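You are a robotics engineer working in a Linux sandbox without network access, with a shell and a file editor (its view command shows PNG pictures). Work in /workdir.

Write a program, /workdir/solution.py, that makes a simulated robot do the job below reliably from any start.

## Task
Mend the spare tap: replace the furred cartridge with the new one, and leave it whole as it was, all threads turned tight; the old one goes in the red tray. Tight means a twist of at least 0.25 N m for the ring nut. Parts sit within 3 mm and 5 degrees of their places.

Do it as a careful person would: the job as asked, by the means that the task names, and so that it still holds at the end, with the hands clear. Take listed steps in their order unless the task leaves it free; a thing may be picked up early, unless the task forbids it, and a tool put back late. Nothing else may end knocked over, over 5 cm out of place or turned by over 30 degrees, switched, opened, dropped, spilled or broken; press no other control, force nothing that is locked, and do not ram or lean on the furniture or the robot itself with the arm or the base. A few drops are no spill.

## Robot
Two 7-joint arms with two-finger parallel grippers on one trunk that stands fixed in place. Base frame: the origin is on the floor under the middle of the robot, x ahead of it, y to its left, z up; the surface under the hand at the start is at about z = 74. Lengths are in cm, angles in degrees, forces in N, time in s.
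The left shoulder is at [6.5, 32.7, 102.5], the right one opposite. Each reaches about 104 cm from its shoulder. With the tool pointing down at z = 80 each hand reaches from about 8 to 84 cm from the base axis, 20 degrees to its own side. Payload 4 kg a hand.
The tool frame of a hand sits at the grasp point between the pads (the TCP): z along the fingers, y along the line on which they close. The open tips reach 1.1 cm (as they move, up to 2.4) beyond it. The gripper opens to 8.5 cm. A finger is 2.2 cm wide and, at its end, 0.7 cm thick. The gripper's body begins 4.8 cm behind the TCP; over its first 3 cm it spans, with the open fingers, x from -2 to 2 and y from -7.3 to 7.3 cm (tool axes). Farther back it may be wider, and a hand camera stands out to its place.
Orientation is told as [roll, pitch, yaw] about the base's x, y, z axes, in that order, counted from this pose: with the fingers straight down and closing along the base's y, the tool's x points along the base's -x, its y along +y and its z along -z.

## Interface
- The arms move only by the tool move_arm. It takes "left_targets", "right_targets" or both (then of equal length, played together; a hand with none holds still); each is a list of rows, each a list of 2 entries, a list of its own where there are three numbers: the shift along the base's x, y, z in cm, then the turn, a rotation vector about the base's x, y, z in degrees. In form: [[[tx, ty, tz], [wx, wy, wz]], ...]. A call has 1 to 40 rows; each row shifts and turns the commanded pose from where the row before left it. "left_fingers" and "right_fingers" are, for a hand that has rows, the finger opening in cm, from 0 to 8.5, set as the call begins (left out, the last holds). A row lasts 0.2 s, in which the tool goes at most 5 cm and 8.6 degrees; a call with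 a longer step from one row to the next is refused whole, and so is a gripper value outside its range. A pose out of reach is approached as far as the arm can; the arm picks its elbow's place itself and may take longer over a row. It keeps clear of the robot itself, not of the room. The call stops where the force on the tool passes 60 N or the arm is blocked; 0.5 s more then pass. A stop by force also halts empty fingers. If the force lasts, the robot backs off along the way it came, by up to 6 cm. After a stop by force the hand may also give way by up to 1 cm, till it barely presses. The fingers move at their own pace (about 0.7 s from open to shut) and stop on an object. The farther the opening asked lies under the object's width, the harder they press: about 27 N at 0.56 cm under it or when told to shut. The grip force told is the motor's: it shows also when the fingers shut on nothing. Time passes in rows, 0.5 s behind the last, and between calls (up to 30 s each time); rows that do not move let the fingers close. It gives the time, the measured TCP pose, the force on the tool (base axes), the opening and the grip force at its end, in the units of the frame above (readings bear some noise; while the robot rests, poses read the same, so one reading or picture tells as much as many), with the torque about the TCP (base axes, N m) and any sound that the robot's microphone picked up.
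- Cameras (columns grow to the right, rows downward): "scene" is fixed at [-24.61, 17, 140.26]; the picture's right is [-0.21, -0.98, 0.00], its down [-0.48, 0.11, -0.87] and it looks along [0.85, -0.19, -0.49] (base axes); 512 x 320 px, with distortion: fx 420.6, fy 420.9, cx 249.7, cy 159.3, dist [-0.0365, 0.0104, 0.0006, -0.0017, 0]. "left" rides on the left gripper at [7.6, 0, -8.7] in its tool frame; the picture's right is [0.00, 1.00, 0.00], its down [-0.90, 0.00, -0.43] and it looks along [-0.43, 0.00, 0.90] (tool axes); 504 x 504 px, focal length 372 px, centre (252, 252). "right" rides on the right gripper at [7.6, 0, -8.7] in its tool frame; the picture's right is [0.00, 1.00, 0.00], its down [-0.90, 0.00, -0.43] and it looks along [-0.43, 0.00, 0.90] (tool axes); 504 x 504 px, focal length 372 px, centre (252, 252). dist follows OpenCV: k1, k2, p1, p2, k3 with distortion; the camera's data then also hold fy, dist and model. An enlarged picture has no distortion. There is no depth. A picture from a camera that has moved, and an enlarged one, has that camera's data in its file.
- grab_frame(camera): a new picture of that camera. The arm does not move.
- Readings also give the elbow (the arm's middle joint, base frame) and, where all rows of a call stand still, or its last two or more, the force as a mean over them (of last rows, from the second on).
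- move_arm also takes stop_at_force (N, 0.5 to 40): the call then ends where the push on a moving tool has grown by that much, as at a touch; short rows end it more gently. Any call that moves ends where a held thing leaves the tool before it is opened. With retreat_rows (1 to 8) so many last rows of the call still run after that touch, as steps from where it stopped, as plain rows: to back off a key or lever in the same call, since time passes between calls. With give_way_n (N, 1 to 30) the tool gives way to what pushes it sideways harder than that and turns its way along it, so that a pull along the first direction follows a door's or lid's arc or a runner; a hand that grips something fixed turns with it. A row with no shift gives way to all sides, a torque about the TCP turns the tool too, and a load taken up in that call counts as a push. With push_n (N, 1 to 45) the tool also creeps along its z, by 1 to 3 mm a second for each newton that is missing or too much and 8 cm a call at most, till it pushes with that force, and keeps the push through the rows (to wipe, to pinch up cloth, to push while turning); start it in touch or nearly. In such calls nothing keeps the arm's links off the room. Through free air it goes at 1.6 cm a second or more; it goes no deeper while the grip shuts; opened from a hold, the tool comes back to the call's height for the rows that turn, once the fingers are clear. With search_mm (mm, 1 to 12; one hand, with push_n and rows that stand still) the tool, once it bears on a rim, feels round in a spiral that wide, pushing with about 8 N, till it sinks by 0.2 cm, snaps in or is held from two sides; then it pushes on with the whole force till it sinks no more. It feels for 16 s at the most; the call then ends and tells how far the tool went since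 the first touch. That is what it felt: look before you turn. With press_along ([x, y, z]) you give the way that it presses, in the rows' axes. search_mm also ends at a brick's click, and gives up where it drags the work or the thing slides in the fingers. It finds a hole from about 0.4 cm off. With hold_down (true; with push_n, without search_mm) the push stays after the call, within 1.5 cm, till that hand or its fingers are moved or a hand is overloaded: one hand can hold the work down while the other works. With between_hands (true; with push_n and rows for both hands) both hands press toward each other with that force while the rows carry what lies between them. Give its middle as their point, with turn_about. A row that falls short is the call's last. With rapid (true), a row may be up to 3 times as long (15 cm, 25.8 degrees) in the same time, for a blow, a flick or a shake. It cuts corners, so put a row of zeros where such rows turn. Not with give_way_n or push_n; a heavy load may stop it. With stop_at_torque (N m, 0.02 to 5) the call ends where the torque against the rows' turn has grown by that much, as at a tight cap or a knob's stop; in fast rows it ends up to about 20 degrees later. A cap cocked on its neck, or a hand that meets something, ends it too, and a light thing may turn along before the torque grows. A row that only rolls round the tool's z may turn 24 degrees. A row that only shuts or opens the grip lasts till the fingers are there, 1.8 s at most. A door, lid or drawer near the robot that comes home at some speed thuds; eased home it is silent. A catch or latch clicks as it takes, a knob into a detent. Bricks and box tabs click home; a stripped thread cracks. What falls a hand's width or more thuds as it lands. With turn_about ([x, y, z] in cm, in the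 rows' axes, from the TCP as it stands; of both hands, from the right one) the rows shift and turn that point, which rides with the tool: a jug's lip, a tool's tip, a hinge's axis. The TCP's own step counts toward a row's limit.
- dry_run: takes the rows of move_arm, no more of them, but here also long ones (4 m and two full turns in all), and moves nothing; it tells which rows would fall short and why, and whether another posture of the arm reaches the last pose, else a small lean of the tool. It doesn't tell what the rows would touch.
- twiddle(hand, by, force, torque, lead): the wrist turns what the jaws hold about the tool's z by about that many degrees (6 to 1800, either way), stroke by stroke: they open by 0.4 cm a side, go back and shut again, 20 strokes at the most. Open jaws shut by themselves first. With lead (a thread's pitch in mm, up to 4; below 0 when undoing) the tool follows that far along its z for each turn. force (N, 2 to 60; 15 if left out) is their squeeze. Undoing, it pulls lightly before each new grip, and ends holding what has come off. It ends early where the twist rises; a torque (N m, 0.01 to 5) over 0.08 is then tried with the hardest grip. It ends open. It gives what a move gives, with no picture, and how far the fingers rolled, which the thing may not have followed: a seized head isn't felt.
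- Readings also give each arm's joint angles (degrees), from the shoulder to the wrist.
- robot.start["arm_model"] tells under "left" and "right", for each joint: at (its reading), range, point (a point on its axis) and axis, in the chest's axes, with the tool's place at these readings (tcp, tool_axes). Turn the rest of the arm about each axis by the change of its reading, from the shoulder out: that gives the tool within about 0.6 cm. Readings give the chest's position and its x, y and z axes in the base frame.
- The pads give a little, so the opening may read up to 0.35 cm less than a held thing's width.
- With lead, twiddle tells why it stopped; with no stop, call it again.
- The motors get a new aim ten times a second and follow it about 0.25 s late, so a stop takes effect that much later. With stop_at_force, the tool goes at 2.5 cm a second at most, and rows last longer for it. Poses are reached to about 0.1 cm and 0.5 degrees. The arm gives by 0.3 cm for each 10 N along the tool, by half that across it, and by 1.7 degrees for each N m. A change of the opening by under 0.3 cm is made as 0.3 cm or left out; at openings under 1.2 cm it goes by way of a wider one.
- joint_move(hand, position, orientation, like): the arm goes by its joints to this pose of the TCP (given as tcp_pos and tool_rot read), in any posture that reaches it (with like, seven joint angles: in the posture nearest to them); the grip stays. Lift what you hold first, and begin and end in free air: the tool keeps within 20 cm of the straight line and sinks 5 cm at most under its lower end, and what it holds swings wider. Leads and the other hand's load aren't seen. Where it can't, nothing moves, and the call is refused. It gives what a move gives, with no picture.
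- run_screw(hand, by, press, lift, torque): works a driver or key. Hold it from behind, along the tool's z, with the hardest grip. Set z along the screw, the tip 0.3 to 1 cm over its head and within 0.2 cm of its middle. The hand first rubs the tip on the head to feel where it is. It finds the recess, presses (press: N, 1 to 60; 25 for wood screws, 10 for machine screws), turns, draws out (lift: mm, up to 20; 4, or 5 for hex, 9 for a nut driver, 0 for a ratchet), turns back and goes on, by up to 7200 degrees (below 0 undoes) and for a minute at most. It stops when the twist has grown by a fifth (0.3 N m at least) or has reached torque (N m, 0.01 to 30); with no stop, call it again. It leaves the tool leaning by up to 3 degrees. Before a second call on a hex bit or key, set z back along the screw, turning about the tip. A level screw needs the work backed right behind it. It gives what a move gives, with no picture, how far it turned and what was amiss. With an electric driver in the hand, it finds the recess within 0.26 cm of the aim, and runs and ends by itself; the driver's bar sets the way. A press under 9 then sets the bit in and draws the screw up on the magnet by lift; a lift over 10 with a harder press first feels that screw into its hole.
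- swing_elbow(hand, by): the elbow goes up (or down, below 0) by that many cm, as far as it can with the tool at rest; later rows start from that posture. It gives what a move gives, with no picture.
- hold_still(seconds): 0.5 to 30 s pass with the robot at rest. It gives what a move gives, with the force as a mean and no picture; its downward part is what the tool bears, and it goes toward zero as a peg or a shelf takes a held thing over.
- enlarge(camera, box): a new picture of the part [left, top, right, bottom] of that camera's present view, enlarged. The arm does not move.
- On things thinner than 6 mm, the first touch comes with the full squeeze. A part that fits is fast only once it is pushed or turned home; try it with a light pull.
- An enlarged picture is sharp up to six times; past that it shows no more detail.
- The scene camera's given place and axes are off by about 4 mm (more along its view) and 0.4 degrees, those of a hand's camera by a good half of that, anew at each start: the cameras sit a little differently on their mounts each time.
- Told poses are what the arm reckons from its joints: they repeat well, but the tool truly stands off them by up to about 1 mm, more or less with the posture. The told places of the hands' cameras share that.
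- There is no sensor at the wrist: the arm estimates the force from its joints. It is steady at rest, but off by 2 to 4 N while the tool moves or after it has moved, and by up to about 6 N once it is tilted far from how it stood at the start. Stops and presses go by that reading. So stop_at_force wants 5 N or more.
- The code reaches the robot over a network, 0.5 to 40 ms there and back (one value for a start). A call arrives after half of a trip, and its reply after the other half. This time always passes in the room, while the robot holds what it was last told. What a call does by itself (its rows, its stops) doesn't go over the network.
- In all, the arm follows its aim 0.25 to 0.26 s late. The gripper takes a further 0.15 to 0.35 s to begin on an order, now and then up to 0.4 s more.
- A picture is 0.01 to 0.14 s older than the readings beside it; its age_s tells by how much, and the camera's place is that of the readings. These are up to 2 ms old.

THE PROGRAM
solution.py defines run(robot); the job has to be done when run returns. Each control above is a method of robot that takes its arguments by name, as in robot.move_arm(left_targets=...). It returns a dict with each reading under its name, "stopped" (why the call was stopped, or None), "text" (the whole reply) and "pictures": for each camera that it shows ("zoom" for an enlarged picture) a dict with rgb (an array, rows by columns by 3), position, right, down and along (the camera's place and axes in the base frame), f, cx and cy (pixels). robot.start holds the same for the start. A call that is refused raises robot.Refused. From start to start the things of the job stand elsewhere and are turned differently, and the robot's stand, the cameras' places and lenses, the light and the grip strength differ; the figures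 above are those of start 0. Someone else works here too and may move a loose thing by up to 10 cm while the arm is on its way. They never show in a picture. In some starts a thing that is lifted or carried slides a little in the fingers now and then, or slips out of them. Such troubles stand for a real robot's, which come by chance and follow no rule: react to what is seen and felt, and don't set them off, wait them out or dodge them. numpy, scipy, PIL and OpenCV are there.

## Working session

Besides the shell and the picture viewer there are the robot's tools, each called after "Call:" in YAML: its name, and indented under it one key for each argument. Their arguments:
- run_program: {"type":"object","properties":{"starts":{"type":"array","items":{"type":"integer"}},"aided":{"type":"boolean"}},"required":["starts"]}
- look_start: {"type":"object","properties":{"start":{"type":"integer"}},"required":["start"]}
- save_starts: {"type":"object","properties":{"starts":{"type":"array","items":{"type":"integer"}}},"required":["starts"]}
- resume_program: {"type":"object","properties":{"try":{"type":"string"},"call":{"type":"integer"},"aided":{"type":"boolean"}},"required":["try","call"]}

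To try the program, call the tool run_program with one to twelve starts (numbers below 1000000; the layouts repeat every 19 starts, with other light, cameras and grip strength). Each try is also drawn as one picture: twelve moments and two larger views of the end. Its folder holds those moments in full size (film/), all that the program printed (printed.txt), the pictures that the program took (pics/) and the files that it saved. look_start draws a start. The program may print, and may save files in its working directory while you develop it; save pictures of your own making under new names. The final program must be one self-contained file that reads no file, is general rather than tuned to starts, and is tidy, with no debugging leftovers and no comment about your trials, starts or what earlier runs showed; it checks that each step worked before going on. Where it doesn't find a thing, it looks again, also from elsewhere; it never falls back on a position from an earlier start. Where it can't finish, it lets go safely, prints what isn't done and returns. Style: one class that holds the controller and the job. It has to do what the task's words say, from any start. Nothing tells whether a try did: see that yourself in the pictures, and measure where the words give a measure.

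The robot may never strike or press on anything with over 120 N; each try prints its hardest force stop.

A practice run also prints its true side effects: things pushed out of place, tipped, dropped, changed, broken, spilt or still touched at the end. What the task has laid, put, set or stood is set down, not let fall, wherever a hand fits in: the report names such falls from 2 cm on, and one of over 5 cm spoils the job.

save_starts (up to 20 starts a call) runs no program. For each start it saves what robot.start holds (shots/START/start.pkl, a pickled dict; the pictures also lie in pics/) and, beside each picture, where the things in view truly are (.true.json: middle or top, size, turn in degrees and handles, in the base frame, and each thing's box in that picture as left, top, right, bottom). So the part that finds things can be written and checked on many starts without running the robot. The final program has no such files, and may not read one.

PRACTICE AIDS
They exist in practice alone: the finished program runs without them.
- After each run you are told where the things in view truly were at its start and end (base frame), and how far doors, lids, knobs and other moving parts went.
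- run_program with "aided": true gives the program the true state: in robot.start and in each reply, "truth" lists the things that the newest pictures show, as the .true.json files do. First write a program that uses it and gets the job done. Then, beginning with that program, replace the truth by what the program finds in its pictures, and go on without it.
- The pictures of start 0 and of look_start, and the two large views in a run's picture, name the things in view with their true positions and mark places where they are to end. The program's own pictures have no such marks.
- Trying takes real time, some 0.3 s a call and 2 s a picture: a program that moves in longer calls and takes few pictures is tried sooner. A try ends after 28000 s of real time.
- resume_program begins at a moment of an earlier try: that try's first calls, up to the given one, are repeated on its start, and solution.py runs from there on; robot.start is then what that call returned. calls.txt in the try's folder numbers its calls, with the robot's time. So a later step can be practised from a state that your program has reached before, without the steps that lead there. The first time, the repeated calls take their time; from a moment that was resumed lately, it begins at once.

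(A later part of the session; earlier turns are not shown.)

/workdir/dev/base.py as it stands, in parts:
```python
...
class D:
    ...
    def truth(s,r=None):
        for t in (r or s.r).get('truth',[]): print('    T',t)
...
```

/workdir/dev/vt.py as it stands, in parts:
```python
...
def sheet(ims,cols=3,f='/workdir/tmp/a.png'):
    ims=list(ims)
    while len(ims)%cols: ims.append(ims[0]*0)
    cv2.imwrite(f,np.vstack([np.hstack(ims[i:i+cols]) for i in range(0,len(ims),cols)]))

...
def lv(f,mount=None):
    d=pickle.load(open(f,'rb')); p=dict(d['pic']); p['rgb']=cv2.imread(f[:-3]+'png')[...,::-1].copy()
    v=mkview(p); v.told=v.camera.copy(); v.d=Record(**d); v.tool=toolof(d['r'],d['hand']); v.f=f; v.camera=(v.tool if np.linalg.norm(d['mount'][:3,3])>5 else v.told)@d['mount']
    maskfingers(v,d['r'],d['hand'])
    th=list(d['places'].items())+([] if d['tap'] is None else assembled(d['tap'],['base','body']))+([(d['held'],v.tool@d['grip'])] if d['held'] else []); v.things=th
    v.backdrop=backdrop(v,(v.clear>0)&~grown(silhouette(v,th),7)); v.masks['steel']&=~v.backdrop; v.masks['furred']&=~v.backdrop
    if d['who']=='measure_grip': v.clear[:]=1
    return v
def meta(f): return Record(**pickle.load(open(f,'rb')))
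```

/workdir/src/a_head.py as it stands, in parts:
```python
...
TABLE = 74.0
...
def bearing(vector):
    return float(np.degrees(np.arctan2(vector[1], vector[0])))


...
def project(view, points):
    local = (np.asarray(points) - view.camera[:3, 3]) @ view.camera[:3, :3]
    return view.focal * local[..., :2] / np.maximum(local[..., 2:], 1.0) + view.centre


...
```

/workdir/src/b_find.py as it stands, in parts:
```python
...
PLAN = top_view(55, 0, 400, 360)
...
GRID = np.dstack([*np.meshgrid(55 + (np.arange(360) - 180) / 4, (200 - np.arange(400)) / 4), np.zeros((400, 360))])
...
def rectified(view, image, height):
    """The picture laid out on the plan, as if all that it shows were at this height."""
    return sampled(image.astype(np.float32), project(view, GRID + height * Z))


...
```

```bash
cd /workdir && awk '/^ *(6[0-9]|7[0-9]|8[0-9]|9[0-9]|10[0-9]) /' runs/035_start62/log.txt | cut -c1-190; cat > tmp/p.py <<'E'
exec(open('/workdir/dev/vt.py').read())
ims=[cv2.imread(f'/workdir/runs/035_start62/v{i:02d}.png') for i in (7,9,14,15,16)]
ims.append(cv2.resize(cv2.imread(sorted(glob.glob('/workdir/runs/035_start62/film/*'))[-3]),(504,504)))
sheet(ims)
m=meta('/workdir/runs/035_start62/v16.pkl')
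for k,v in m.places.items(): print(k,v[:3,3])
print(m.tap[:3,3],bearing(m.tap[:,0])); print({k:(v.get('centre'),v.get('top')) for k,v in m.truth.items()})
E
python3 tmp/p.py
```

```text
 60  128.7 reach/travel             l [48.04, -7.1, 93.22] [3.3, -0.6, 98.9] F [0.5, -1.6, -0.5] Mz -0.11 g 6.44 J [4, 77, 36] E [29, 15, 133] 
 61  129.6 reach/travel             l [48.15, -7.08, 93.22] [6.4, -2.0, 110.5] F [-1.3, -1.2, -0.1] Mz 0.03 g 6.44 J [0, 80, 27] E [30, 15, 132] 
 62  130.6 reach/travel             l [48.17, -7.1, 93.22] [8.7, -5.1, 121.9] F [-0.4, 0.2, -1.4] Mz 0.12 g 6.44 J [-3, 85, 17] E [31, 14, 130] 
 63  131.5 reach/travel             l [48.26, -7.1, 93.21] [9.8, -9.2, 133.1] F [0.5, 1.0, -1.3] Mz -0.01 g 6.44 J [-6, 90, 7] E [32, 13, 129] 
 64  132.4 reach/travel             l [48.33, -7.01, 93.16] [10.2, -13.6, 144.1] F [0.2, -1.4, -1.0] Mz -0.09 g 6.44 J [-10, 94, -3] E [33, 13, 127] 
 65  133.3 reach/travel             l [48.43, -7.08, 93.18] [8.7, -18.5, 155.5] F [-3.1, -0.6, 2.0] Mz -0.02 g 6.44 J [-13, 100, -14] E [35, 12, 125] 
 66  134.0 reach/travel             l [48.47, -7.1, 93.25] [7.4, -20.8, 161.2] F [0.1, -0.6, -0.6] Mz -0.05 g 6.44 J [-14, 103, -20] E [35, 12, 125] 
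 67  140.2 reach/travel             l [48.46, -7.07, 79.79] [7.3, -20.9, 161.2] F [-1.5, -0.1, 0.4] Mz 0.11 g 6.44 J [-14, 86, -16] E [37, 11, 120] 
 69  141.9 _run_code/take           l [48.05, -6.95, 78.2] [7.4, -20.8, 162.1] F [0.5, -1.1, 0.7] Mz 0.02 g 6.44 J [-14, 83, -16] E [37, 11, 120] 
 71  142.9 _run_code/take           l [47.8, -6.75, 78.15] [7.3, -20.9, 164.0] F [-1.1, -1.2, -0.1] Mz -0.01 g 6.44 J [-15, 81, -17] E [37, 11, 121] 
 72  144.7 close_on/set_fingers     l [47.77, -6.73, 78.19] [7.3, -20.9, 164.0] F [-0.9, -0.8, 0.6] Mz 0.0 g 4.12 J [-15, 82, -17] E [37, 11, 121] 
 73  146.2 take/rise                l [47.81, -6.83, 79.66] [7.3, -20.9, 164.0] F [-0.9, 0.0, -1.2] Mz -0.17 g 4.12 J [-14, 83, -17] E [37, 11, 121] 
 74  148.4 travel/rise              l [47.81, -6.73, 93.36] [7.2, -20.9, 164.1] F [0.2, -1.8, -2.7] Mz -0.15 g 4.12 J [-14, 100, -22] E [35, 13, 126] 
 75  149.4 reach/travel             l [47.84, -6.74, 93.36] [2.6, -6.9, 165.3] F [-0.6, -0.6, -2.1] Mz -0.07 g 4.12 J [-9, 81, -22] E [28, 13, 132] 
 76  150.1 reach/travel             l [47.8, -6.74, 93.32] [0.0, -0.1, 165.5] F [-1.4, -2.2, -2.3] Mz 0.06 g 4.12 J [-6, 72, -25] E [25, 13, 134] 
 77  152.2 reach/travel             l [45.1, 12.64, 93.36] [0.1, 0.0, -149.7] F [-1.2, -1.0, -0.6] Mz -0.02 g 4.12 J [-10, 59, -49] E [20, 22, 141] 
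 78  153.1 reach/travel             l [45.15, 12.52, 93.39] [0.1, 15.6, -150.1] F [-1.4, 0.1, -2.2] Mz 0.01 g 4.12 J [6, 47, -67] E [15, 20, 141] 
 79  154.0 reach/travel             l [45.21, 12.56, 93.35] [0.1, 31.0, -149.8] F [-2.2, -1.5, 0.5] Mz 0.0 g 4.12 J [20, 39, -86] E [10, 15, 140] 
 80  154.9 reach/travel             l [45.19, 12.63, 93.36] [-0.1, 46.6, -149.8] F [-1.6, -1.0, -0.5] Mz 0.02 g 4.12 J [31, 33, -105] E [4, 8, 136] 
 81  157.0 travel/raise_elbow       l [45.14, 12.53, 93.34] [0.0, 46.5, -149.8] F [-2.5, -0.7, -0.7] Mz 0.0 g 4.12 J [56, 48, -129] E [13, 15, 140] >> left hand out of reach, approached as f
 82  157.9 reach/travel             l [45.18, 12.56, 93.31] [0.3, 62.0, -149.5] F [-2.6, -1.2, -1.4] Mz -0.05 g 4.12 J [67, 55, -149] E [10, 8, 136] 
 83  158.7 reach/travel             l [45.21, 12.51, 93.33] [-0.9, 69.8, -150.6] F [-2.3, -1.8, -0.6] Mz -0.09 g 4.12 J [69, 59, -156] E [9, 4, 133] 
 85  159.5 reach/travel             l [45.21, 12.52, 93.33] [-0.9, 69.7, -150.5] F [-2.5, -1.8, -0.6] Mz -0.1 g 4.12 J [69, 59, -155] E [9, 4, 133] 
 86  165.5 reach/travel             l [45.16, 12.56, 80.08] [-0.9, 69.7, -150.6] F [-1.1, -1.0, -0.5] Mz 0.04 g 4.12 J [72, 51, -173] E [11, -5, 121] 
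 88  167.0 set_down/hold_over       l [45.34, 12.55, 79.13] [-1.2, 79.2, -150.8] F [-0.8, -1.5, -0.6] Mz 0.2 g 4.12 J [68, 56, -175] E [8, -7, 114] 
 89  167.8 hold_over/settle_on      l [45.27, 12.73, 78.71] [-0.9, 79.1, -150.5] F [-0.5, -2.9, -1.8] Mz 0.24 g 4.12 J [67, 55, -176] E [7, -8, 113] 
 90  169.3 lower/rise               l [45.26, 12.84, 77.53] [-0.2, 78.4, -149.8] F [-2.4, -2.4, 0.6] Mz 0.0 g 4.12 J [67, 52, -176] E [7, -8, 112] >> stopped in row 5 (left hand): the force 
 91  177.7 travel/rise              l [45.25, 12.82, 93.02] [-0.4, 78.7, -149.9] F [-1.6, -0.9, -1.4] Mz -0.18 g 4.12 J [68, 57, -161] E [5, -1, 127] 
 92  178.6 set_down_here/travel     l [45.18, 12.77, 92.99] [-1.1, 63.1, -150.2] F [-1.9, -0.5, -0.3] Mz -0.06 g 4.12 J [64, 51, -147] E [8, 6, 135] 
 93  179.6 set_down_here/travel     l [45.25, 12.75, 93.0] [-0.4, 47.4, -149.6] F [-2.1, -0.4, -1.4] Mz -0.02 g 4.12 J [54, 46, -128] E [11, 13, 139] 
 94  180.6 set_down_here/travel     l [45.27, 12.76, 92.99] [-0.2, 31.9, -149.7] F [-2.0, 0.3, 0.5] Mz -0.14 g 4.12 J [40, 45, -106] E [15, 20, 141] 
 95  181.5 set_down_here/travel     l [45.25, 12.79, 92.96] [-0.2, 16.2, -149.8] F [-1.3, -1.4, -0.5] Mz 0.07 g 4.12 J [23, 49, -83] E [19, 25, 142] 
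 96  182.4 set_down_here/travel     l [45.22, 12.75, 93.02] [-0.3, 0.6, -149.5] F [0.0, 1.1, 1.1] Mz 0.06 g 4.12 J [7, 58, -65] E [23, 28, 140] 
 97  183.2 set_down_here/travel     l [45.22, 12.77, 93.0] [-0.4, 0.7, -149.5] F [-0.2, 1.2, 1.2] Mz 0.06 g 4.12 J [7, 58, -65] E [23, 28, 141] 
 98  183.9 set_down_here/travel     l [45.22, 12.77, 93.01] [-0.4, 0.7, -149.5] F [-0.2, 1.3, 1.2] Mz 0.06 g 4.12 J [7, 58, -65] E [23, 28, 141] 
 99  192.4 set_down_here/rise       l [45.25, 12.81, 80.96] [-0.4, 0.7, -149.5] F [-0.6, 0.9, 1.2] Mz 0.08 g 4.12 J [10, 39, -67] E [29, 25, 136] 
100  195.8 set_down_here/rise       l [45.46, 12.76, 77.89] [0.9, 0.9, -149.0] F [-1.6, 0.8, 4.0] Mz -0.01 g 4.08 J [11, 32, -68] E [31, 24, 135] >> stopped in row 14 (left hand): the force 
101  198.2 let_go/set_fingers       l [45.5, 12.74, 77.9] [1.2, 1.0, -148.8] F [-2.1, -2.0, 0.3] Mz -0.06 g 6.44 J [10, 32, -68] E [31, 24, 135] 
102  200.1 clear_arm/rise           l [45.22, 12.8, 92.8] [-0.2, 0.5, -149.8] F [-1.5, -0.1, -0.5] Mz -0.09 g 6.44 J [6, 58, -63] E [23, 28, 141] 
103  201.8 withdraw/clear_arm       l [39.97, 12.71, 106.17] [-1.1, -0.6, -149.8] F [0.5, -0.1, 0.4] Mz -0.06 g 6.44 J [3, 80, -64] E [15, 30, 143] 
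104  205.7 withdraw/clear_arm       l [27.85, 31.95, 111.88] [-1.0, -0.4, 89.3] F [0.1, -2.2, -0.2] Mz 0.06 g 6.44 J [2, 88, 86] E [-4, 35, 143] 
tray [62.3   4.08 74.  ]
new cartridge [53.2  -7.95 74.  ]
old cartridge [43.86  0.   80.4 ]
ring nut [43.86  0.   81.7 ]
[43.86  0.   74.  ] -135.00321941671865
{'new cartridge': ([54.7, -15.2, 77.4], None), 'ring nut': ([43.9, 0.1, 83.3], None), 'tap lever': ([49.6, 11.3, 79.4], None), 'red tray': (None, [62.3, 4.3, 74.4]), 'blue caramel jar': ([58.8, -19.7, 76.2], None), 'red jam jar': ([65.8, -12.7, 76.2], None), 'mixer tap leaflet': ([73.8, 18.8, 87.3], None), 'brown carton left wall': ([72.5, -25.7, 74.8], None), 'brown carton left bottom flap': ([66.4, -31.9, 74.8], None), 'brown carton left top flap': ([78.7, -19.5, 74.8], None), 'brown carton': ([74.7, -27.9, 74.2], None), 'brown carton front bottom flap': ([68.2, -34.3, 74.2], None), 'old cartridge': ([43.9, 0.1, 83.8], None), 'brown carton front top flap': ([81.1, -21.4, 74.2], None)}
```

View /workdir/tmp/a.png

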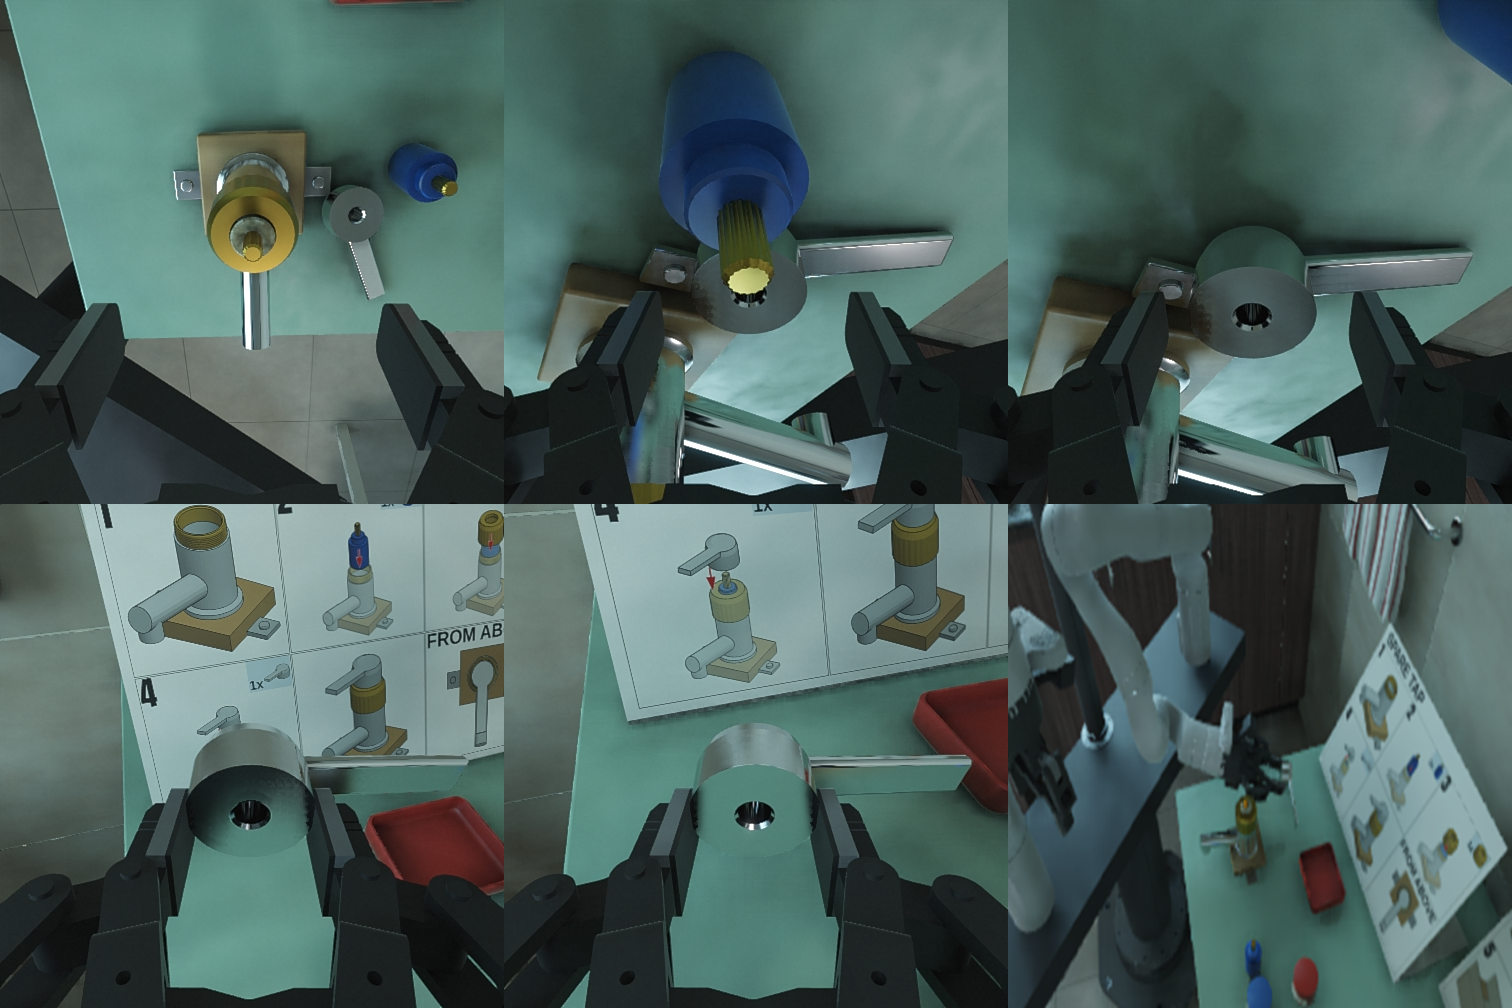

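```bash
cd /workdir && cp -r src tmp/src_035 && ls runs/035_start55/pics | head -5 && cat > tmp/p.py <<'E'
exec(open('/workdir/dev/vt.py').read())
ims=[]
for run in ['035_start55','035_start62','035_start45','035_start47','035_start56','035_start60']:
    ceil=np.full(PLAN.size,30.)
    for i in range(1,7):
        v=lv(f'/workdir/runs/{run}/v{i:02d}.pkl')
        bare=cv2.medianBlur(v.masks['table'].astype(np.uint8),7)*v.clear
        for h in range(0,30,2):
            pts=GRID+(TABLE+h)*Z
            ok=(rectified(v,bare,TABLE+h)>0.99)&((pts-v.camera[:3,3])@v.camera[:3,2]>1)
            ceil[ok]=np.minimum(ceil[ok],h)
    im=cv2.applyColorMap((ceil*8.4).astype(np.uint8),cv2.COLORMAP_JET)
    for k,t in v.d.truth.items():
        c=t.get('centre',t.get('top')); q=project(PLAN,np.array(c,float)).astype(int)
        cv2.putText(im,k[:8],tuple(q.tolist()),0,0.35,(255,255,255))
    ims.append(im)
    print(run,v.d.hand,{k:(t.get('centre'),t.get('size')) for k,t in v.d.truth.items() if 'leaflet' in k})
sheet(ims)
E
python3 tmp/p.py
```

```text
000_left.json
000_left.png
000_right.json
000_right.png
000_scene.json
035_start55 right {'mixer tap leaflet': ([74.0, 12.0, 87.3], [42.0, 19.3, 26.5])}
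035_start62 left {'mixer tap leaflet': ([73.8, 18.8, 87.3], [42.0, 19.3, 26.5])}
035_start45 right {'mixer tap leaflet': ([74.9, 11.8, 87.3], [42.0, 19.3, 26.5])}
035_start47 right {'mixer tap leaflet': ([53.7, 24.8, 87.3], [42.0, 19.3, 26.5])}
035_start56 right {'mixer tap leaflet': ([72.1, 16.4, 87.3], [42.0, 19.3, 26.5])}
035_start60 left {'mixer tap leaflet': ([81.8, 18.2, 87.3], [42.0, 19.3, 26.5])}
```

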